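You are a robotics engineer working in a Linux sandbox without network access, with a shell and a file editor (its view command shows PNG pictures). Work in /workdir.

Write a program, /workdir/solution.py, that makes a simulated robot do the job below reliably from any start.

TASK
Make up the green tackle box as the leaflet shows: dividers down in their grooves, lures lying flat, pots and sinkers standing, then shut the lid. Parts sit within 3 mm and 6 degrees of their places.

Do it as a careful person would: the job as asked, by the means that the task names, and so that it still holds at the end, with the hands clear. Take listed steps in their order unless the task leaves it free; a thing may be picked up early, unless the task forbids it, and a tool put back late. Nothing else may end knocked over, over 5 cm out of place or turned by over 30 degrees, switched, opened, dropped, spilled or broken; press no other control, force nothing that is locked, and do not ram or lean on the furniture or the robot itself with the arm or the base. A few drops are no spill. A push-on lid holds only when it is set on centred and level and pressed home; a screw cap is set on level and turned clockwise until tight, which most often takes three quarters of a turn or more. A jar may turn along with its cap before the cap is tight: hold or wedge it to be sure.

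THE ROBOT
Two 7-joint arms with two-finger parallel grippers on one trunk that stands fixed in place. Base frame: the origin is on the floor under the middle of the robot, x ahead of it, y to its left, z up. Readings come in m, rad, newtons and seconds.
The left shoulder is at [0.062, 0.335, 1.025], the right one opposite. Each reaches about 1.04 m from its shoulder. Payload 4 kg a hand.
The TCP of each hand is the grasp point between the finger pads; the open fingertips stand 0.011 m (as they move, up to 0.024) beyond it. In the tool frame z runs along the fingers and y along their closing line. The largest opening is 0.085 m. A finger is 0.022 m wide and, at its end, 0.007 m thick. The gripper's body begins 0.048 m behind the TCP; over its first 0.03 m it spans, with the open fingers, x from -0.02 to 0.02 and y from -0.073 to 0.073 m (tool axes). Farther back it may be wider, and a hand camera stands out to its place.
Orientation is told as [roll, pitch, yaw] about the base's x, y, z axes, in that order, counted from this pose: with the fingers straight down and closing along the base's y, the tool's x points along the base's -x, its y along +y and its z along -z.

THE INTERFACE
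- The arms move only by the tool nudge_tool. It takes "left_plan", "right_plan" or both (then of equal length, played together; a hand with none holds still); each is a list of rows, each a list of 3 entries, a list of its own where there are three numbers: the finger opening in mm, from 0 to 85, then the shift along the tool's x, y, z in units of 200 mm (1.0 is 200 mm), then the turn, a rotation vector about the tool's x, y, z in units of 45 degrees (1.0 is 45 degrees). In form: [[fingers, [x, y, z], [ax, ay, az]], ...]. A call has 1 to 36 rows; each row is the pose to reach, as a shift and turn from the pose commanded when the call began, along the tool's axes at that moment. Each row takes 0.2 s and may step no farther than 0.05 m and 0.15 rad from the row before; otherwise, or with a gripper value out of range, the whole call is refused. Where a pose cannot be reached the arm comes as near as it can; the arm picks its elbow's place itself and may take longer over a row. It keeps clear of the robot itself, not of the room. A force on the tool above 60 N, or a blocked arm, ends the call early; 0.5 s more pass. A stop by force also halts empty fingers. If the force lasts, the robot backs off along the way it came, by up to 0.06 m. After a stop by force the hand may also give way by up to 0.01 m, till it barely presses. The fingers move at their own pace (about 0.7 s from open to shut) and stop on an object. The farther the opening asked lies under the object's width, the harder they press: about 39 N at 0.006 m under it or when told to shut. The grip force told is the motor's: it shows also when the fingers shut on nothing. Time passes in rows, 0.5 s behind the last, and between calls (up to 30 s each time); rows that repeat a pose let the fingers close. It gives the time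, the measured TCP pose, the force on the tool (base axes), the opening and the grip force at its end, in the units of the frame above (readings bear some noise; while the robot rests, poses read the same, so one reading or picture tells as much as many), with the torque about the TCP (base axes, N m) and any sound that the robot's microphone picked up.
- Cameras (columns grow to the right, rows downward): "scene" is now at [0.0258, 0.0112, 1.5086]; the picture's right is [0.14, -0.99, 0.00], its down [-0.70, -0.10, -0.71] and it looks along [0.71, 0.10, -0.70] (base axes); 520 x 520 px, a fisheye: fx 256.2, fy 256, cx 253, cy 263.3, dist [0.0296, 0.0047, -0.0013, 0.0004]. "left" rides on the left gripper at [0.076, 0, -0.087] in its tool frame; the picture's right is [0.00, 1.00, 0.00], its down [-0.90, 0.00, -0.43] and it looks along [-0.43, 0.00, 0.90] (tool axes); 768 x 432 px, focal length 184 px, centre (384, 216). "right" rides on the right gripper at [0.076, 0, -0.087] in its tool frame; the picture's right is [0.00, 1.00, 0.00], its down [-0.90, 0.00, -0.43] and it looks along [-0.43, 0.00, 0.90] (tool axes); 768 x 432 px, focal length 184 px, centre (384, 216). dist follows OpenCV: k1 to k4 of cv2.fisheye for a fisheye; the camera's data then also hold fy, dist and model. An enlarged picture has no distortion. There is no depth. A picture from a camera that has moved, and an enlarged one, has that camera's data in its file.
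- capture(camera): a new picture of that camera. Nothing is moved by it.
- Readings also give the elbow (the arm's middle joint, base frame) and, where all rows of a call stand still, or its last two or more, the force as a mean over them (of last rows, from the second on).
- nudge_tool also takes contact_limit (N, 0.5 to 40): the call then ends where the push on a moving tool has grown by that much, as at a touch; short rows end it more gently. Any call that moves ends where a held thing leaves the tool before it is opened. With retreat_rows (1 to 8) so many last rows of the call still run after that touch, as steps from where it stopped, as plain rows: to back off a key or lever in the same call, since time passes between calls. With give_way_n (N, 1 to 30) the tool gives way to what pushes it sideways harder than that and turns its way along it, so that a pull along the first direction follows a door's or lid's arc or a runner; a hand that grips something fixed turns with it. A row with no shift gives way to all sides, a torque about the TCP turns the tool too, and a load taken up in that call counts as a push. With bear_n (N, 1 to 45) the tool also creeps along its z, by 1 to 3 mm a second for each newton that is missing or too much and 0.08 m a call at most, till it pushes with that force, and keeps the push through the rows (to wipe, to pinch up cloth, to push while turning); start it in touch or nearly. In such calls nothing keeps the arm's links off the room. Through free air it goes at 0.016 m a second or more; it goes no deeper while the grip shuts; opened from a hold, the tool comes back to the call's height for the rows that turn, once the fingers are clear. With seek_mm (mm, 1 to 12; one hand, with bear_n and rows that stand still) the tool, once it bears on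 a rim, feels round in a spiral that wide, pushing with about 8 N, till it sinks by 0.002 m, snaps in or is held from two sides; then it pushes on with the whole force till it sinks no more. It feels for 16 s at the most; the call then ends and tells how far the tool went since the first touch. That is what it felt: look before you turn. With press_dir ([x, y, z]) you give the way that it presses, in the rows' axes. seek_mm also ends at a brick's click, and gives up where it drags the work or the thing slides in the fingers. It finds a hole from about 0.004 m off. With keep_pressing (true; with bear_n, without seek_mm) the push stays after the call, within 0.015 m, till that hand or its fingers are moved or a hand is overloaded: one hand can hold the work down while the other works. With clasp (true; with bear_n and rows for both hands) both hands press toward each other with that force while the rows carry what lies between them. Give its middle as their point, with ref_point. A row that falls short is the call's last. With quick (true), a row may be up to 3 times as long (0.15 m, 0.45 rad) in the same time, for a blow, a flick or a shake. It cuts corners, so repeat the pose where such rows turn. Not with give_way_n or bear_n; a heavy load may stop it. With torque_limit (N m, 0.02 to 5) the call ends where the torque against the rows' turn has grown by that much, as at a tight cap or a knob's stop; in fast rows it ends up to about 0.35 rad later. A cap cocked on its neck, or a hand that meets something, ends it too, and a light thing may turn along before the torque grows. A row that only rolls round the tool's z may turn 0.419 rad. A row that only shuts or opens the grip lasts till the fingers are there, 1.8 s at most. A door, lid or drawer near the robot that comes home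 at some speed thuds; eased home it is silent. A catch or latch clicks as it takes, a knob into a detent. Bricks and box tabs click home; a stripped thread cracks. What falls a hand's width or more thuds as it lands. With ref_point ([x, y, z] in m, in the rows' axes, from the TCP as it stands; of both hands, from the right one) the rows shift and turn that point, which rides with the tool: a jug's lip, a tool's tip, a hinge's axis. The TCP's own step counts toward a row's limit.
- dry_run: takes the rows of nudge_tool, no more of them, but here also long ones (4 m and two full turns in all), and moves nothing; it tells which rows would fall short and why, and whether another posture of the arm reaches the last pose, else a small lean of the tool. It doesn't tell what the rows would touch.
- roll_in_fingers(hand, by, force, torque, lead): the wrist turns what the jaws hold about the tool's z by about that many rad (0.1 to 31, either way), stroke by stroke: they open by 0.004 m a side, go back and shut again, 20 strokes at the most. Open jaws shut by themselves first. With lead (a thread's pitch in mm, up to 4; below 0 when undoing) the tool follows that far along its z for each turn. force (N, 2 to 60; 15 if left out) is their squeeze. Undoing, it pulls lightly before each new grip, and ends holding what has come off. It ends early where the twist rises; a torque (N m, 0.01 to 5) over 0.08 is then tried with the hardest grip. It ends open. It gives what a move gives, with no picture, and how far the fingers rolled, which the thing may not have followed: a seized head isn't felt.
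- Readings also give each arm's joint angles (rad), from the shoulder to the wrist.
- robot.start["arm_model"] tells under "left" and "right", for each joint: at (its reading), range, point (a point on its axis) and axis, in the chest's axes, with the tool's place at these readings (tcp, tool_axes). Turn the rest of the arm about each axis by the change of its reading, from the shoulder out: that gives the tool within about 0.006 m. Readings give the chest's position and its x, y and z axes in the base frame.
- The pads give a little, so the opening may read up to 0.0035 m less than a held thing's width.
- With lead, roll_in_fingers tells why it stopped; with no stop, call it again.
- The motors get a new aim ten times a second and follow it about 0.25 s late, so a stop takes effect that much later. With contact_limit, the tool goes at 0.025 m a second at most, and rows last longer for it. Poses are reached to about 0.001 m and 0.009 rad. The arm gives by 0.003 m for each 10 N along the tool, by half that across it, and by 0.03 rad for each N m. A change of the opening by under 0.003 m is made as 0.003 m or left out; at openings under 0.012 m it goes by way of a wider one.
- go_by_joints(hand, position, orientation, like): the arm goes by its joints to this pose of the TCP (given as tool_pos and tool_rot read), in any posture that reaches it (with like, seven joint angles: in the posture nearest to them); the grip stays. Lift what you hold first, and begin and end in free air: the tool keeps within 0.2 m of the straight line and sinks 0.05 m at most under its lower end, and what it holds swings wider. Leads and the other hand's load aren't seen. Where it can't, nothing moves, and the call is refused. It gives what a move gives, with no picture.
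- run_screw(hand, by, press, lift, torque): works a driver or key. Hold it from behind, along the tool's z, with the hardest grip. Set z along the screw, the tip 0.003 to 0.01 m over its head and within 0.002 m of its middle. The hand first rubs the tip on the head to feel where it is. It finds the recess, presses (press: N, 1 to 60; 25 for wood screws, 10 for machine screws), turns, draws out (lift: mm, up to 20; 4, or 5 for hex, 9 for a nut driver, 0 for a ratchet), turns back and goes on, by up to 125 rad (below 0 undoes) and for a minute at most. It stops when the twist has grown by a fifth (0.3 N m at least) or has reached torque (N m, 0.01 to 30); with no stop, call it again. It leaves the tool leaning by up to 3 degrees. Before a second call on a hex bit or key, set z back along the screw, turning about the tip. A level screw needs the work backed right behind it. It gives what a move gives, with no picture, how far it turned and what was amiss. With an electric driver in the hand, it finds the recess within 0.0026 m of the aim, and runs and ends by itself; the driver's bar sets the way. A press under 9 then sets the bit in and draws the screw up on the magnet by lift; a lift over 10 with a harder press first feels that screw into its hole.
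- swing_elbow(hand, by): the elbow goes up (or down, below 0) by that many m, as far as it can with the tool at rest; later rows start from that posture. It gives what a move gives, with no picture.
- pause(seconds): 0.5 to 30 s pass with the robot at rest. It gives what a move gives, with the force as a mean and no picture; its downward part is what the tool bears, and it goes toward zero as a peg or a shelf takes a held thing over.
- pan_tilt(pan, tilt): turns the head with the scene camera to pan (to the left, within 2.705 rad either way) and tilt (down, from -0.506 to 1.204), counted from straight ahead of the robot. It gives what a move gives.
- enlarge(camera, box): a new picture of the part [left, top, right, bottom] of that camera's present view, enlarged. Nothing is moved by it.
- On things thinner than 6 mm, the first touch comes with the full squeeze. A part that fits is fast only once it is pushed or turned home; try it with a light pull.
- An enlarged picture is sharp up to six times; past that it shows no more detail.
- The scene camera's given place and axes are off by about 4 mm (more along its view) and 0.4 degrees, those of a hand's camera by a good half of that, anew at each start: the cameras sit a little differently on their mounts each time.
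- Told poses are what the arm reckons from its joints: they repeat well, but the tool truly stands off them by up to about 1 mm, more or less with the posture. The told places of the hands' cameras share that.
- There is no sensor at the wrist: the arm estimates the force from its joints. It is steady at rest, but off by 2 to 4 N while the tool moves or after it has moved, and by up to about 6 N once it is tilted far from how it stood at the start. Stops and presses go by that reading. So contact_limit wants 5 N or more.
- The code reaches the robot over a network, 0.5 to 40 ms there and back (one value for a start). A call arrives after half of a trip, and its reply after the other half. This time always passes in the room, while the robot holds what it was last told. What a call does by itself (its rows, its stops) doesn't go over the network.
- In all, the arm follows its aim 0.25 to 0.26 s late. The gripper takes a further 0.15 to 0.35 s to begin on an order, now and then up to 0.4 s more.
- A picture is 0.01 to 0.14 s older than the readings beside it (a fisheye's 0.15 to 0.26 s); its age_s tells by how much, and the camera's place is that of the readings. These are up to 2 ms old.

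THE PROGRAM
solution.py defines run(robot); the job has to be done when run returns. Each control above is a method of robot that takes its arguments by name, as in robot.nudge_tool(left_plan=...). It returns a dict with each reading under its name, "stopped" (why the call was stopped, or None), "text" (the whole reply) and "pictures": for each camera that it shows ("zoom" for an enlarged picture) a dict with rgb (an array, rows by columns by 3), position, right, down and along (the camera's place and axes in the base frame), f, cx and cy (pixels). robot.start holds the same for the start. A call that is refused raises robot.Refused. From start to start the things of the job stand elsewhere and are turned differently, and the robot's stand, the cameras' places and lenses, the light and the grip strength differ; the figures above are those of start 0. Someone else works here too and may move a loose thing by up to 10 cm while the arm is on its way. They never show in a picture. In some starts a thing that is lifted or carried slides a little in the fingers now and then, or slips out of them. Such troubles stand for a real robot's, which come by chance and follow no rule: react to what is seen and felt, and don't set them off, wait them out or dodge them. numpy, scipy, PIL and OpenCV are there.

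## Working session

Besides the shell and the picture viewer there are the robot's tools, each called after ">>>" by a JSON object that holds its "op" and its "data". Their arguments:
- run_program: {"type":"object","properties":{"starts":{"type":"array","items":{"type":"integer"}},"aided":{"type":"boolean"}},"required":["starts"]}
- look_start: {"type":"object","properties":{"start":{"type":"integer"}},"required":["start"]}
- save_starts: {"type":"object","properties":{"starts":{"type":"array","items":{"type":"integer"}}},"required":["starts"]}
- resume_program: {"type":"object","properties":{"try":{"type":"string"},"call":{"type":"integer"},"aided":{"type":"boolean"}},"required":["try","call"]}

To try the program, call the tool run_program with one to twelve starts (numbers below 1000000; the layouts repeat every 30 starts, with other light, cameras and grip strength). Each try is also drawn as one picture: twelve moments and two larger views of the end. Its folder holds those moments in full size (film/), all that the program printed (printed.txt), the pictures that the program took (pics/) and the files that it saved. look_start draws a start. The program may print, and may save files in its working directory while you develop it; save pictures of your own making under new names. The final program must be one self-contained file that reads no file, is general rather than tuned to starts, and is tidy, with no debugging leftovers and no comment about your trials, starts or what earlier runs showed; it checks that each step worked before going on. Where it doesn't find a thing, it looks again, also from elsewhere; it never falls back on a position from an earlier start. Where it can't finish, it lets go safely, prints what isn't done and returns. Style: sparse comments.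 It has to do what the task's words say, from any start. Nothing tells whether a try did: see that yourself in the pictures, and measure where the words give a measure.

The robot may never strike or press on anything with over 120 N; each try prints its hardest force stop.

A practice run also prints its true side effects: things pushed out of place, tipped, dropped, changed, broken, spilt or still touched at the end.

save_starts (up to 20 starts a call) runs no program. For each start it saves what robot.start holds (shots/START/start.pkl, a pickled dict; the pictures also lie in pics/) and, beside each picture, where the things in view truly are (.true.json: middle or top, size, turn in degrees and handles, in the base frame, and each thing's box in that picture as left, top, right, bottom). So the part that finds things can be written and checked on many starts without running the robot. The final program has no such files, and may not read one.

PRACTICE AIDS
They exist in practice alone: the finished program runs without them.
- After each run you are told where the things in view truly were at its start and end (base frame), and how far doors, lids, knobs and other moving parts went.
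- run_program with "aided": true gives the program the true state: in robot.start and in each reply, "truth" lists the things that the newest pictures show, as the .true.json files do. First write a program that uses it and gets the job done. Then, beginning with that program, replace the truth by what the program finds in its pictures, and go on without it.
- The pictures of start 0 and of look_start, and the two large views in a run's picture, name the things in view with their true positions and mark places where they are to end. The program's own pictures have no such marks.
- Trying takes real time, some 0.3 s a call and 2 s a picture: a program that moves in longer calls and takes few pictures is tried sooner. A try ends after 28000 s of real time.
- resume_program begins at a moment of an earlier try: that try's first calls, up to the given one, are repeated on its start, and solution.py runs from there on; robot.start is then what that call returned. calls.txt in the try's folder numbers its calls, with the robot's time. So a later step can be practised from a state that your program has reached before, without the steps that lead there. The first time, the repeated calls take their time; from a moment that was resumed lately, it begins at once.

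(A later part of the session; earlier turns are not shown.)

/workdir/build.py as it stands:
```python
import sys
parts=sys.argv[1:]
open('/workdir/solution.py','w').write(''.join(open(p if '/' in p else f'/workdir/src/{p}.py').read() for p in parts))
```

```bash
cd /workdir && wc -l src/* && cat b.sh && cat src/f_job*
```

```text
   151 src/a_base.py
    89 src/b_arm.py
   139 src/bb_things.py
   149 src/c_see.py
   242 src/cc_find.py
   223 src/cd_stray.py
   135 src/d_rig.py
   567 src/e_plan.py
   792 src/f_job.py
  2487 total
python /workdir/build.py a_base b_arm bb_things c_see cc_find cd_stray d_rig e_plan f_job "$@"


# ---------------------------------------------------------------- looking about

class Stuck(Exception):
    """The job can't be taken any further."""


class Scout:
    """Moves the hand that is at work about the table, and keeps the world up to date."""

    def __init__(self, robot):
        self.rig, self.world = Rig(robot), World()
        self.planner = Planner(self.rig, self.world)
        self.hand, self.held, self.exit = "left", None, None
        self.doubts, self.hints, self.faces, self.tries = [], [], {}, Counter()
        self.box_in_doubt, self.box_measured = False, False

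    def tool(self):
        return self.rig.tool(self.hand)

    def load(self):
        return [placed(self.held.T, self.held.kind.body)] if self.held else []

    def travel(self, hand, goal, opening=None):
        if hand != self.hand:
            self.park()
            self.hand = hand
        if opening not in (None, self.rig.asked[hand]):
            if not self.planner.may_grip(hand, opening):
                self.park()
            self.rig.grip(hand, opening)
        if np.abs(goal - self.rig.joints(hand)).max() > 0.01:
            try:
                for q in [goal] if self.world.box is None else self.planner.route(hand, goal, self.load()):
                    self.rig.swing(hand, q)
            except Blocked:
                self.planner.shunned[hand].append(goal)
                raise

    def park(self):
        self.travel(self.hand, np.append(PARKED[:6], np.clip(self.rig.joints(self.hand)[6], -1.6, 1.6)))

    def calibrate(self, hand):
        """Finds the mount of a hand's camera, against other backgrounds if the fingers don't stand out."""
        found, q = [], self.rig.joints(hand)
        self.rig.swing(hand, PARKED + [q[0], 0, q[0], 0, 0, 0, q[6]])  # the elbow rises in its own plane, off the wall
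        for roll in (np.clip(q[6], -1.6, 1.6), 0, 1.6, -1.6):
            self.travel(hand, np.append(PARKED[:6], roll))
            found.append(self.rig.calibrate(hand))
            if found[-1][0] > 0.8:
                break
        quality, self.rig.mounts[hand] = max(found, key=lambda f: f[0])
        if quality < 0.55:
            raise Stuck(f"the {hand} camera doesn't show the fingers")

    def scan(self, camera):
        """A map of the table by the head's camera, or by that of a hand held high over it."""
        tiles = [(np.array([x, y, TABLE]), half) for x, half in ((0.38, 64), (0.72, 56)) for y in (0.36, 0, -0.36)]
        if camera == "scene":
            return Scan([self.rig.overlook(place, half) for place, half in tiles])
        above = pose((0.42, 0.17 if camera == "left" else -0.17, 1.17), DOWN)
        self.travel(camera, self.rig.chains[camera].solve(above[None], 0.0)[0][0])
        scan = Scan([self.rig.look(camera, place + corners((-200, 200), (-210, 210), 0)) for place, _ in tiles])
        scan.cover(scan.views[0].blockers[:10], 3)
        return scan

    def survey(self):
        self.park()
        for camera in ("scene",) + HANDS:
            if self.take_stock(self.scan(camera)) and self.world.rack is not None:
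                return
        if self.world.box is None:
            raise Trouble("the box is not in sight")

    def take_stock(self, scan):
        world = self.world
        if world.front is None:
            world.front, world.wall = scan.table_edges()
        scan.free &= (scan.points[..., 0] > world.front) & (scan.points[..., 1] < world.wall - 0.01)
        world.cards = world.cards or scan.cards()
        scan.free &= scan.points[..., 0] < world.back()
        for card in world.cards:
            scan.cover(placed(card, CARD_BODY), 3)
        box, lid = scan.box(world.box)
        if box is None:
            return False
        if world.box is None:
            world.box, world.lid = box, lid
        if np.any(np.array(apart(box, world.box)) > [0.011, 2.5 * DEG]) or lid != world.lid:
            world.move_box(box)
            world.lid, self.box_in_doubt, self.box_measured = lid, bool(world.packed), False
        scan.cover(placed(box, BOX_OUTSIDE), 3)
        scan.cover(placed(lid_pose(box, lid), LID_OPAQUE), 2)
        rack = scan.rack()
        if rack is not None and (world.rack is None or np.linalg.norm((rack - world.rack)[:3, 3]) > 0.03):
            world.move_rack(None)
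            world.rack = rack
            world.loose += [Thing(DIVIDER, rack @ slot) for slot in RACK_SLOTS if world.missing()[DIVIDER] == len(RACK_SLOTS)]
        if world.rack is not None:
            scan.cover(placed(world.rack, block((-98, 98), (-28, 28), (0, 36))), 3)
        world.loose = [thing for thing in world.loose if thing.sure or world.racked(thing)]
        for thing in world.loose:
            scan.cover(placed(thing.T, thing.kind.body), 9)
        for kind in KINDS:
            world.loose += scan.things(kind, world.missing()[kind], self.doubts)
        return True

    def see(self, thing, reach, spin):
        """Measures a loose thing with the hand's camera; forgets it if it isn't there."""
        world, view = self.world, self.rig.look(self.hand, thing.around(reach + 6 * MM))
        T, thing.quality = refit(thing, [view], reach, spin, [world.screens(thing)])
        if thing.quality < (0.3 if thing.kind.form == "lure" or not thing.upright else 0.4):
            world.loose.remove(thing)
            self.doubts.append(thing)
            self.suspect(thing.place)
            raise Trouble(f"the {thing.kind.name} isn't where it was")
        for other in world.loose if not thing.sure and not world.racked(thing) else ():
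            if not other.sure and not world.racked(other) and other is not thing and apart(other.T, T)[0] < 0.1:
                other.T = shifted(other.T, (T - thing.T)[:3, 3])
        thing.T, thing.sure = T, True
        return view

    def see_roll(self, lure, reach, spin):
        """How far a lure is rolled off its flat. Where its eye doesn't show, that is far."""
        view = self.see(lure, reach, spin)
        roll = find_roll(lure, view)
        roll = -28 * DEG if roll is None else np.clip(roll, -28 * DEG, 28 * DEG)
        lure.rolled = not -8 * DEG < roll < 9 * DEG
        return roll

    def see_box(self, reach, views=None):
        world = self.world
        views = views or [self.rig.look(self.hand, apply(world.box, corners((-130, 130), (-68, 68), RIM)))]
        T, quality = fit(world.box, [(view, BOX_SHAPE) for view in views],
                         shifts(reach, X, Y) + shifts(2 * MM, Z) + turns(6 * reach, Z),
                         [placed(self.tool(), blocks) for blocks in self.load()])
        if quality < 0.35 or abs(T[2, 3] - TABLE) > 5 * MM:
            raise Trouble("the box isn't where it was")
        moved, self.box_measured = self.box_measured and apart(T, world.box)[0] > 6 * MM, True
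        world.move_box(T)
        if moved:
            self.box_in_doubt = bool(world.packed)
            raise Trouble("the box has moved")

    def see_rack(self):
        world = self.world
        view = self.rig.look(self.hand, apply(world.rack, corners((-120, 120), (-45, 45), 16)))
        dividers = [(apply(inverse(world.rack) @ thing.T, cloud), cue)
                    for thing in filter(world.racked, world.loose) for cloud, cue in DIVIDER.shape[:1]]
        T, quality = fit(world.rack, [(view, RACK_SHAPE + dividers)], shifts(18 * MM, X, Y) + turns(5 * DEG, Z))
        world.move_rack(T if quality > 0.3 else None)
        if world.rack is None:
            raise Trouble("the rack isn't where it was")

    def see_lid(self):
        world = self.world
        view = self.rig.look(self.hand, np.vstack([apply(lid_pose(world.box, angle), corners((-130, 130), (-135, 0), 0))
                                                   for angle in (LID_SHUT, LID_STOP)]))
        angle, quality = find_lid(world.box, [view])
        if quality > 0.25:
            world.lid = angle

    def suspect(self, place):
        """Notes a place where something may have come to lie."""
        self.hints.append(np.append(place[:2], TABLE + 0.01))
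        self.box_in_doubt |= self.world.off_box(place) < 0.08

    def look_round(self, place, region, distance=0.1):
        """Pictures of a region from four sides."""
        hand, postures = self.planner.lookout(place, distance)
        views = []
        for q in postures[::-1] if hand and self.rig.joints(hand)[6] > 0 else postures:
            self.travel(hand, q, 85)
            views.append(self.rig.look(hand, region))
        return views

    def puzzling(self, thing):
        """Whether it takes a close look to tell which way up a thing is."""
        return not thing.upright or thing.kind in self.faces or thing.kind is DIVIDER and not self.world.racked(thing)

    def vague(self):
        """The things that a survey didn't show well enough."""
        return [thing for thing in self.world.loose
                if not (thing.sure or self.world.racked(thing)) and (thing.quality < 0.6 or self.puzzling(thing))]

    def pick_out(self, views, place):
        """Adds what is missing or vague, as far as the pictures show it; what isn't in a seat gets a closer look."""
        world, guesses = self.world, self.vague()
        world.loose = [thing for thing in world.loose if thing not in guesses]

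        def credible(thing):
            near = 4 * MM if world.off_box(thing.place) < 0.02 else 0.03
            return sum(other.kind is thing.kind and np.linalg.norm(other.place - thing.place) < near for other in self.doubts) < 3

        while found := [thing for kind in world.missing()
                        for thing in list(filter(credible, locate(kind, views, place, 0.17, world)))[:1]]:
            thing = max(found, key=lambda thing: thing.quality)
            if thing.quality < 0.7 or self.puzzling(thing):
                thing = self.examine(thing, views)
            if thing:
                world.loose.append(thing)
        for guess in guesses:
            if world.missing()[guess.kind] and all(np.linalg.norm(guess.place - thing.place) > 0.02 for thing in world.things()):
                world.loose.append(guess)

    def examine(self, thing, views):
        """The thing as it lies by close pictures from all round, or None if it isn't there."""
        close = self.look_round(thing.place, thing.around(0.02), 0.07)
        if not close and thing.quality > 0.5:
            return thing
        views = (views[-4:] if self.world.veiled(thing.place) else []) + [self.rig.look(self.hand, thing.around(0.13))]
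        for again in locate(thing.kind, close + views, thing.place, 0.024, self.world) if close else ():
            if again.kind is DIVIDER:
                again.T = righted(again, close, [self.world.screens()])
            if again.kind.form == "lure":
                again.flipped = self.wrong_side(again, close)
            return again
        self.doubts += [thing] * 3

    def wrong_side(self, lure, views):
        """Whether a lure shows no eye on top, or another pattern than it did at first."""
        if self.world.off_box(lure.place) > 0 and not any(shows_eye(lure, view) for view in views):
            return True
        patterns = [speckles(lure, view, self.world.screens()) for view in views]
        matches = [likeness(known, pattern) for known in self.faces.get(lure.kind, ()) for pattern in patterns]
        return np.isfinite(matches).any() and np.nanmax(matches) < 0.36

    def confirm(self, thing):
        """Takes a close look at a thing that the survey didn't show well."""
        self.world.loose.remove(thing)
        thing = self.examine(thing, [])
        if thing is None:
            return self.survey()
        thing.sure = True
        self.world.loose.append(thing)

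    def search(self, place):
        views = self.look_round(place, place + corners((-120, 120), (-120, 120), 0))
        if views:
            self.pick_out(views, place)
        for thing in self.world.strays():
            self.book(thing)

    def inspect(self):
        """Checks every part in the box, and finds what has strayed into it."""
        world = self.world
        middle = apply(world.box, 0.02 * Z)
        views = self.look_round(middle, apply(world.box, corners((-150, 150), (-90, 90), (0, RIM))))
        if not views:
            raise Stuck("the box is out of reach")
        self.see_box(14 * MM, views)
        world.loose = [thing for thing in world.loose if thing not in world.strays()]
        for slot in list(world.packed):
            part = world.unpack(slot)
            screens = [world.screens(part)]
            T, part.quality = refit(part, views, 5 * MM, 6 * DEG, screens, 4 * MM * (part.kind is DIVIDER))
            if part.quality > (0.4 if part.kind.form == "lure" else 0.58):
                part.T = part.T if part.kind.form == "lure" and np.all(np.array(apart(T, part.T)) < [3 * MM, 4 * DEG]) else T
            elif share_in_view(part, views, screens) > 0.3:
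                world.loose.remove(part)
                self.hints.append(part.place)
        self.pick_out(views, middle)
        for thing in world.strays():
            self.book(thing)
        self.box_in_doubt = False

    def book(self, thing, tries=0):
        """Counts a thing as packed if it sits in a seat; the more tries it has taken, the less is asked."""
        slot, seat = self.world.seating(thing)
        off, askew = apart(seat, thing.T)
        if thing.kind is DIVIDER:  # its grooves hold it sideways, and it can't sit too low
            x, _, z = (inverse(seat) @ thing.T)[:3, 3]
            off = np.hypot(x, max(z, 0)) if off < 6 * MM else off
        tries = max(tries, self.tries["pack", slot], self.tries["check", None])
        slack = np.interp(tries, [2, 5, 9], [2.2, 3, 6]) + (thing.kind is DIVIDER)
        if off < slack * MM and askew < 2 * slack * DEG and not (thing.rolled or thing.flipped):
            self.world.pack(thing, slot)
        return thing not in self.world.loose


# ---------------------------------------------------------------- handling things

class Handler(Scout):
    """Takes things and puts them down, rolls lures flat, draws the box and shuts it."""

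    def __init__(self, robot):
        super().__init__(robot)
        self.hold, self.grasp, self.drawn = None, None, np.zeros(3)

    def enter(self, stance):
        self.travel(stance.hand, stance.q, None if self.held else stance.opening)
        self.exit = self.tool()[:3, 3], unit(stance.lift)

    def leave(self):
        if self.exit:
            (place, way), self.exit = self.exit, None
            left = (place - self.tool()[:3, 3]) @ way
            for length, stride in ((min(left, 0.025), 0.008), (left - 0.025, 0.02)):
< truncated lines 312-468 >
..., 1], 2 * MM)
                lure.T, gone = shifted(lure.T, way / 2 * lure.T[:3, 1]), gone + way
                roll = self.see_roll(lure, 5 * MM, 4 * DEG)
                if abs(roll + DEG) < 1.2 * DEG or abs(gone) > 8.9 * MM:
                    break
            rig.nudge(hand, 4 * MM * Z, MM)
        lure.rolled = False
        self.leave()
        lure.T = hover() if stroke else before
        return stroke > 0

    def coax(self, thing, stance, way):
        """Draws a thing along under the shut fingertips, then finds it again."""
        rig, hand, before = self.rig, stance.hand, thing.place
        self.enter(stance)
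        if self.world.off_box(before) < 0:
            self.see_box(14 * MM)
        self.see(thing, 5 * MM, 8 * DEG)
        tips = shifted(stance.T @ stance.hold.tool, thing.place - before)
        self.world.loose.remove(thing)
        self.suspect(thing.place + way / 2)
        rig.settle(hand, shifted(tips, 0.025 * Z), 0.6 * MM)
        if rig.slide(hand, shifted(tips, -8 * MM * Z), 4 * MM, touch=5):
            rig.nudge(hand, (-1.2 if thing.kind.form == "lure" else -2.2) * MM * Z, MM)
            rig.nudge(hand, way, 3 * MM, touch=12)
        rig.nudge(hand, 5 * MM * Z, 2 * MM)
        self.leave()

    def draw_box(self, by):
        stance = self.planner.touch(self.world.box, wall_holds(), 8)
        if stance is None:
            raise Stuck("the box is out of reach")
        self.enter(stance)
        self.see_box(14 * MM)
        self.rig.approach(self.hand, shifted(self.world.box @ stance.hold.tool, 0.35 * stance.lift))
        self.see_box(2 * MM)
        self.pinch(self.world.box, stance)
        try:
            self.rig.approach(self.hand, shifted(self.tool(), by), 4 * MM)
        finally:
            self.rig.grip(self.hand, stance.opening)
        self.world.move_box(shifted(self.world.box, by))
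        self.drawn, self.box_measured = self.drawn + by, False
        self.leave()
        self.survey()

    def lower_lid(self, hand, q, style):
        rig, world = self.rig, self.world
        self.travel(hand, q, LID_OPENING)
        self.see_box(14 * MM)
        path = lid_path(world.box, *style)
        self.exit = self.tool()[:3, 3], Z
        rig.approach(hand, shifted(path[0], 0.03 * Z))
        rig.approach(hand, path[0], 0.008)
        rig.follow(hand, path[1:])
        rig.nudge(hand, -0.012 * world.box[:3, 1], 2 * MM)
        self.exit = self.tool()[:3, 3] + 0.08 * Z, Z
        self.leave()
        self.see_lid()

    def latch(self):
        """Presses the lid's edge down until it stays there; tells whether it does. A jolt would roll the lures."""
        stance = self.planner.supposing(lid=0).touch(self.world.box, fingertips((0, -55, 48), range(0, 360, 90)), 0)
        if stance is None:
            raise Stuck("the lid's catch is out of reach")
        rig, hand, above = self.rig, stance.hand, self.world.box @ stance.hold.tool

        def feel():
            rig.approach(hand, above)
            if not rig.slide(hand, shifted(above, -0.02 * Z), 0.6 * MM, touch=5):
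                raise Trouble("the lid isn't where it was")
            return 48 + (self.tool() - above)[2, 3] / MM

        self.enter(stance)
        ajar = feel()
        for _ in range(60):
            if "click" in rig.now["text"] or rig.now[hand + "_force"][2] > 46:
                break
            rig.nudge(hand, -MM * Z, 0.6 * MM)
        rig.nudge(hand, 0.014 * Z, MM)
        shut = feel() < max(39, ajar - 2)
        rig.nudge(hand, 5 * MM * Z, MM)
        self.leave()
        return shut


# ---------------------------------------------------------------- the job

LEEWAY = 0.046


class Job(Handler):
    """Chooses each next step from what is known of the table."""

    def __init__(self, robot):
        super().__init__(robot)
        self.order = list(range(len(LEAFLET)))
        self.places, self.stroked = [], []
        self.prepared, self.checked, self.shut = False, False, False

    def run(self):
        for hand in HANDS:
            self.calibrate(hand)
        upset = True
        while not self.shut:
            try:
                if upset:
                    self.regroup()
                upset = False
                self.step()
            except Trouble as trouble:
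                print(f"Looking again: {trouble}")
                self.count("get on", None, 40)
                upset = True

    def regroup(self):
        if self.held:
            self.rig.grip(self.hand, self.rig.asked[self.hand])
            if not self.holding():
                self.held = None
                self.suspect(self.tool()[:3, 3])
                self.hold.price += 2 * (self.tries["slip", self.hold] > 0)
                self.tries["slip", self.hold] += 1
        self.checked = False
        self.leave()
        self.survey()

    def step(self):
        world = self.world
        rolled = [thing for thing in world.loose if thing.rolled]
        flipped = [thing for thing in world.loose if thing.flipped and thing.tilt < 15 * DEG and thing not in world.strays()]
        likely = [thing for thing in self.vague() if not self.hints or apart(pose(self.hints[-1]), thing.T)[0] < 0.15]
        if not world.missing() and not self.vague():
            self.hints, self.places = [], []
        if self.held:
            self.set_down()
        elif world.lid == LID_SHUT:
            self.finish()
        elif self.box_in_doubt:
            self.inspect()
        elif likely:
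            self.count("make things out", None, 40)
            self.confirm(likely[0])
        elif flipped:
            self.turn_over(flipped[0])
        elif rolled:
            self.count("flatten", rolled[0].kind, 10)
            self.flatten(rolled[0])
            self.book(rolled[0])
        elif world.strays() and not self.hints:
            self.clear(max(world.strays(), key=lambda thing: thing.place[2]))
        elif world.missing() or self.vague():
            self.hunt()
        elif not self.prepared:
            self.prepare()
        elif world.due():
            self.pack()
        elif np.linalg.norm(self.drawn) > LEEWAY:
            self.draw_box(-self.drawn)
        elif not self.checked:
            self.check()
        else:
            self.count("shut the lid", None, 5)
            way = self.planner.lid_way()
            self.lower_lid(*way) if way else self.make_room(Planner.lid_way, -X)

    def prepare(self):
        """While the box is empty, draws it a little, if that frees what lies under its lid or brings it into reach."""
        world = self.world
        covered = [thing for thing in world.loose if world.off_box(thing.place) < 0.17 and not self.planner.gets(thing)]
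        self.prepared = True
        toward = unit((world.box[:3, 3] - covered[0].place) * [1, 1, 0]) if covered else -X
        if covered or not self.planner.reaches_all():
            with contextlib.suppress(Stuck):
                self.make_room(lambda planner: all(map(planner.gets, covered)) and planner.reaches_all(), toward, LEEWAY)

    def open_slots(self):
        """The slots that may be filled now."""
        stage = next((stage for stage in STAGES if set(stage) - set(self.world.packed)), ())
        return [slot for slot in self.order if slot in stage and slot not in self.world.packed]

    def fill(self, move, slot):
        self.count("pack", slot, 10)
        self.checked = False
        self.carry(move)

    def pack(self):
        world, planner, slots = self.world, self.planner, self.open_slots()
        reached = list(filter(planner.reaches, slots))
        if not reached:
            return self.make_room(lambda planner: planner.reaches(slots[0]), -X)
        for slot in reached:
            things = [thing for thing in world.loose if thing.kind is LEAFLET[slot][0]]
            if move := cheapest(planner.pack(thing, slot) for thing in things):
                return self.fill(move, slot)
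            if self.tries["relay", slot] < 6 and (move := next(filter(None, map(planner.relay, things)), None)):
                self.tries["relay", slot] += 1
                return self.carry(move)
            self.order.append(self.order.pop(self.order.index(slot)))
        self.fetch(things[0])

    def make_room(self, helps, toward, most=0.15):
        """Draws the box to a place where the next step can be done."""
        self.count("make room", None, 6)
        for T in self.planner.box_places(toward, most):
            if helps(self.planner.supposing(box=T)):
                return self.draw_box((T - self.world.box)[:3, 3])
        raise Stuck("the next step is out of reach")

    def clear(self, stray):
        """Moves a stray to its seat or out of the box; what keeps the fingers from it comes out first."""
        world, planner = self.world, self.planner
        slot, seat = world.seating(stray)
        off, askew = apart(seat, stray.T)
        near = stray.fit and stray.kind is not DIVIDER and off < 0.024 and askew < 40 * DEG and not hidden(
            apply(seat, stray.kind.middle), stray.place[None], world.parts(stray))[0]
        self.checked = False
        if near and stray.kind.form == "lure" and stray.rolled is None:
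            self.flatten(stray)
            return self.book(stray)
        stance = near and self.tries["pack", slot] < 6 and planner.shove(stray, seat)
        if stance:
            self.count("pack", slot, 10)
            return self.shove(stray, stance)
        move = (near or slot in self.open_slots()) and planner.pack(stray, slot)
        if move:
            return self.fill(move, slot)
        if near and self.tries["pack", slot] < 5 and self.book(stray, 5):
            self.tries["pack", slot] = 5
            return
        self.count("clear the box", None, 40)
        self.box_in_doubt = True
        beside = [thing for thing in world.strays() if thing is not stray and outside(stray.place, placed(thing.T, thing.kind.body)).min() < 0.03]
        move = next(filter(None, map(planner.relay, [stray] + beside)), None)
        stroke = not move and planner.stroke(stray, (seat - stray.T)[:3, 3] * [1, 1, 0] if near else world.to_open(stray))
        futile = len(self.stroked) > 3 or any(np.linalg.norm(place - stray.place) < 3 * MM for place in self.stroked)
        if move := move or (futile or not stroke) and self.unpack_beside(stray):
            self.stroked = []
            return self.carry(move)
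        if not stroke:
            raise Stuck(f"the {stray.kind.name} can't be got out of the box")
        self.stroked.append(stray.place)
        self.coax(stray, *stroke)

    def unpack_beside(self, stray):
        """A move that takes a part near a stray out of the box again, those of its own row first; or None."""
        world = self.world
        row = np.sign(apply(inverse(world.box), stray.place)[1])
        gaps = {slot: np.linalg.norm(world.part(slot).place - stray.place) for slot in world.packed}
        for slot in sorted((slot for slot in gaps if gaps[slot] < 0.08), key=lambda slot: gaps[slot] + (LEAFLET[slot][1] != row)):
            lying, part = world.packed[slot], world.unpack(slot)
            if move := self.planner.relay(part):
                return move
            part.T = world.box @ lying
            world.pack(part, slot)
        return next(filter(None, map(self.planner.relay, world.strays())), None)

    def turn_over(self, lure):
        """A lure on its edge is rolled flat and looked at again; one on its wrong side is turned over."""
        self.tries["turn over", lure.kind] += 1
        if self.tries["turn over", lure.kind] > 12:
            lure.flipped = False
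        elif lure.rolled is None:
            lure.sure = not self.flatten(lure)
        elif move := self.planner.overturn(lure):
            self.carry(move)
        else:
            self.fetch(lure)

    def fetch(self, thing):
        """Gets a thing that can't be taken as it should be into the open: by hand, or by drawing the box away."""
        planner = self.planner
        self.count("get at a part", thing.kind, 16)
        if move := planner.relay(thing):
            return self.carry(move)
        for way in planner.ways_out(thing) if not self.world.racked(thing) and self.tries["get at a part", thing.kind] % 4 else ():
            if stance := thing.upright and thing.kind is not DIVIDER and planner.shove(thing, shifted(thing.T, way)):
                return self.shove(thing, stance, way)
            if stroke := planner.stroke(thing, way):
                return self.coax(thing, *stroke)
        self.make_room(lambda planner: planner.relay(thing), unit(self.world.box[:3, 3] - thing.place))

    def hunt(self):
        """Looks for what is missing: where it was lost, in and behind the box, in the rack, then all over."""
        world = self.world
        if self.hints:
            self.places.insert(0, self.hints.pop())
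        if not self.places:
            self.count("find everything", None, 3)
            self.box_in_doubt, self.doubts = True, []
            self.places = [*([world.rack[:3, 3]] if world.rack is not None and world.missing()[DIVIDER] else []),
                           *apply(world.box, corners((-70, 70), 170, 10)),
                           *grid(np.arange(world.front + 0.09, 0.8, 0.19), np.arange(world.wall - 0.1, -0.65, -0.2), [TABLE + 0.01])]
        else:
            self.search(self.places.pop(0))

    def check(self):
        """The last look into the box, with a close one at each lure."""
        self.count("check", None, 12)
        self.inspect()
        self.checked = not self.world.due()
        for slot in [slot for slot in self.world.packed if LEAFLET[slot][0].form == "lure"] * self.checked:
            lying, lure = self.world.packed[slot], self.world.unpack(slot)
            if self.flatten(lure):
                self.checked &= self.tries["check", None] > 6
                self.book(lure)
            else:
                lure.T = self.world.box @ lying
                self.world.pack(lure, slot)

    def finish(self):
        for thing in self.world.strays():
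            self.book(thing)
        if self.world.due():
            raise Stuck("the lid has fallen shut")
        self.count("latch the lid", None, 3)
        self.shut = self.latch()

    def withdraw(self):
        """Lets go of whatever is held, low over the table, and takes the hands away."""
        for action in (self.leave, lambda: self.held and self.set_down(), self.leave, self.park):
            try:
                action()
            except (Trouble, Stuck) as trouble:
                print(f"While withdrawing: {trouble}")


def run(robot):
    job = Job(robot)
    try:
        job.run()
    except (Stuck, Trouble) as reason:
        left = [LEAFLET[slot][0].name for slot in job.world.due()] + ["shutting the lid"]
        print(f"Stopped: {reason}. Not done: {', '.join(left)}.")
    job.withdraw()
    if job.shut:
        print("The tackle box is made up and shut.")
```

```bash
cd /workdir && sed -n 305,472p src/f_job.py
```

```text
        rig, hand, hold = self.rig, self.hand, stance.hold
        hold.price += 1.5  # stays on a hold that fails
        rig.settle(hand, shifted(T @ hold.tool, 0.3 * stance.lift), 0.6 * MM)
        rig.approach(hand, T @ hold.tool, 0.008)
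        rig.settle(hand, T @ hold.tool, 0.5 * MM)
        asked = max(0, hold.width - hold.squeeze)
        if not asked + 0.5 + hold.squeeze / 8 < rig.grip(hand, asked) < hold.width + 4:
            rig.grip(hand, stance.opening)
            raise Trouble("the fingers didn't get the hold they were after")
        hold.price -= 1.5

    def take(self, thing, stance):
        """Lifts a thing, unless the close look calls for another plan."""
        thing.T = stance.T
        self.enter(stance)
        if self.world.racked(thing):
            self.see_rack()
        self.note_face(thing, self.see(thing, (8 if thing.sure or self.world.racked(thing) else 22) * MM, 15 * DEG))
        if not self.planner.fits(thing, stance):
            return self.count("look", thing.kind, 12)
        self.rig.approach(self.hand, shifted(thing.T @ stance.hold.tool, 0.35 * stance.lift))
        self.note_face(thing, self.see(thing, 3 * MM, 3 * DEG))
        thing.sure = False
        self.pinch(thing.T, stance)
        self.world.loose.remove(thing)
        self.held, self.hold = Thing(thing.kind, inverse(self.tool()) @ thing.T), stance.hold
        self.grasp, self.held.flipped = self.rig.width(self.hand), thing.flipped
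        self.leave()

    def note_face(self, thing, view):
        """Keeps the first pictures of a lure's upper side, to know it by after a fall."""
        if thing.kind.form == "lure" and thing.fit and len(self.faces.setdefault(thing.kind, [])) < 3 and shows_eye(thing, view):
            self.faces[thing.kind].append(speckles(thing, view, self.world.screens(thing)))

    def count(self, what, which, most):
        self.tries[what, which] += 1
        if self.tries[what, which] > most:
            raise Stuck(f"too many tries to {what}")

    def holding(self):
        return self.held is not None and self.rig.width(self.hand) > self.rig.asked[self.hand] + 0.5 + self.hold.squeeze / 8

    def put(self, stance):
        rig, world, hand, held = self.rig, self.world, self.hand, self.held
        boxed, local = world.off_box(stance.T[:3, 3]) < 0, inverse(world.box) @ stance.T
        drop = boxed * stance.hold.drop

        def goal(above):
            return shifted(world.box @ local if boxed else stance.T, above * Z) @ inverse(held.T)

        self.enter(stance)
        if boxed:
            self.see_box(14 * MM)
            rig.approach(hand, goal(0.037 - drop))
            self.see_box(2 * MM)
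            if abs(rig.width(hand) - self.grasp) > 0.9:
                raise Trouble(f"the {held.kind.name} has shifted in the fingers")
        rig.settle(hand, goal(0.035 - drop if boxed else 0.016))
        touched = rig.slide(hand, goal(-0.5 * MM if boxed else -3 * MM), 0.008, touch=7)
        short = self.tool()[2, 3] - goal(0)[2, 3]
        if touched and boxed and short > (5 if held.kind is SINKER else 20) * MM:
            self.box_in_doubt = True
            raise Trouble(f"something is in the {held.kind.name}'s way")
        self.box_in_doubt |= boxed and short > 2 * MM
        if not self.holding():
            raise Trouble(f"the {held.kind.name} has slipped")
        thing = Thing(held.kind, goal(-drop) @ held.T, sure=not held.flipped)
        self.held = None
        world.loose.append(thing)
        rig.grip(hand, stance.opening)
        self.leave()
        if thing.sure:
            self.verify(thing)

    def carry(self, move):
        self.take(move.thing, move.pick)
        if self.held:
            self.put(move.put)

    def shove(self, thing, stance, way=None):
        """Pinches a thing and slides it along a way on the table or, with none given, to its seat."""
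        rig, hand, thing.T = self.rig, stance.hand, stance.T
        self.enter(stance)
        self.see_box(14 * MM) if way is None else self.see(thing, 8 * MM, 15 * DEG)
        rig.approach(hand, shifted(thing.T @ stance.hold.tool, 0.35 * stance.lift))
        if way is None:
            self.see_box(2 * MM)
        self.see(thing, 4 * MM, 6 * DEG)
        if self.planner.fits(thing, stance):
            self.pinch(thing.T, stance)
            thing.T = self.world.seating(thing)[1] if way is None else shifted(thing.T, way)
            try:
                rig.approach(hand, thing.T @ stance.hold.tool, 3 * MM)
                rig.settle(hand, thing.T @ stance.hold.tool, 0.5 * MM)
            finally:
                rig.grip(hand, stance.opening)
        self.leave()
        self.verify(thing)

    def verify(self, thing):
        """Measures a thing that has just been let go."""
        boxed = self.world.off_box(thing.place) < 0
        if boxed:
            self.see_box(3 * MM)
        (self.see_roll if thing.kind.form == "lure" else self.see)(thing, (6 if boxed else 12) * MM, 12 * DEG)
        self.box_in_doubt |= boxed and thing.kind.round and thing.quality < 0.6
        self.book(thing)

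    def set_down(self):
        """Puts the held thing on the table, where it can be taken anew."""
        here, fixed = copy.copy(self.held), self.world.obstacles()
        here.T = self.tool() @ here.T
        for targets in self.planner.rests(here):
            stance = self.planner.puts(here.kind, self.hold, targets, fixed).get(self.hand)
            if stance:
                return self.put(stance)
        raise Stuck(f"no room to put the {here.kind.name} down")

    def flatten(self, lure):
        """Rolls a lure onto its flat under the shut fingertips, if need be; tells whether it was."""
        rig, height = self.rig, lure.kind.height
        stance = self.planner.touch(lure.T, fingertips((10, 0, height / MM), (180, 150, 210)), 0, lure)
        if stance is None:
            lure.rolled = False
            return False
        hand = stance.hand

        def tips(above):
            return shifted(lure.T @ stance.hold.tool, above * Z)

        def hover():
            if self.world.off_box(lure.place) < 0:
                self.see_box(14 * MM)
            self.see(lure, 14 * MM, 15 * DEG)
            return lure.T

        self.enter(stance)
        before = hover()
        for stroke in range(7):
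            rig.approach(hand, tips(14 * MM))
            roll = self.see_roll(lure, 5 * MM, 4 * DEG)
            if not lure.rolled or stroke == 6:
                break
            rig.settle(hand, tips(8 * MM), 0.6 * MM)
            rig.slide(hand, tips(-5 * MM), 0.003, touch=5)
            rig.nudge(hand, -0.8 * MM * Z)
            gone = 0
            if stroke % 3 == 2 and roll <= -28 * DEG:
                roll = -roll
            for _ in range(3):
                way = np.clip(gone + (roll + DEG) * height, -9 * MM, 9 * MM) - gone
                rig.nudge(hand, way * lure.T[:3, 1], 2 * MM)
                lure.T, gone = shifted(lure.T, way / 2 * lure.T[:3, 1]), gone + way
                roll = self.see_roll(lure, 5 * MM, 4 * DEG)
                if abs(roll + DEG) < 1.2 * DEG or abs(gone) > 8.9 * MM:
                    break
            rig.nudge(hand, 4 * MM * Z, MM)
        lure.rolled = False
        self.leave()
        lure.T = hover() if stroke else before
        return stroke > 0

    def coax(self, thing, stance, way):
        """Draws a thing along under the shut fingertips, then finds it again."""
        rig, hand, before = self.rig, stance.hand, thing.place
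        self.enter(stance)
        if self.world.off_box(before) < 0:
            self.see_box(14 * MM)
```

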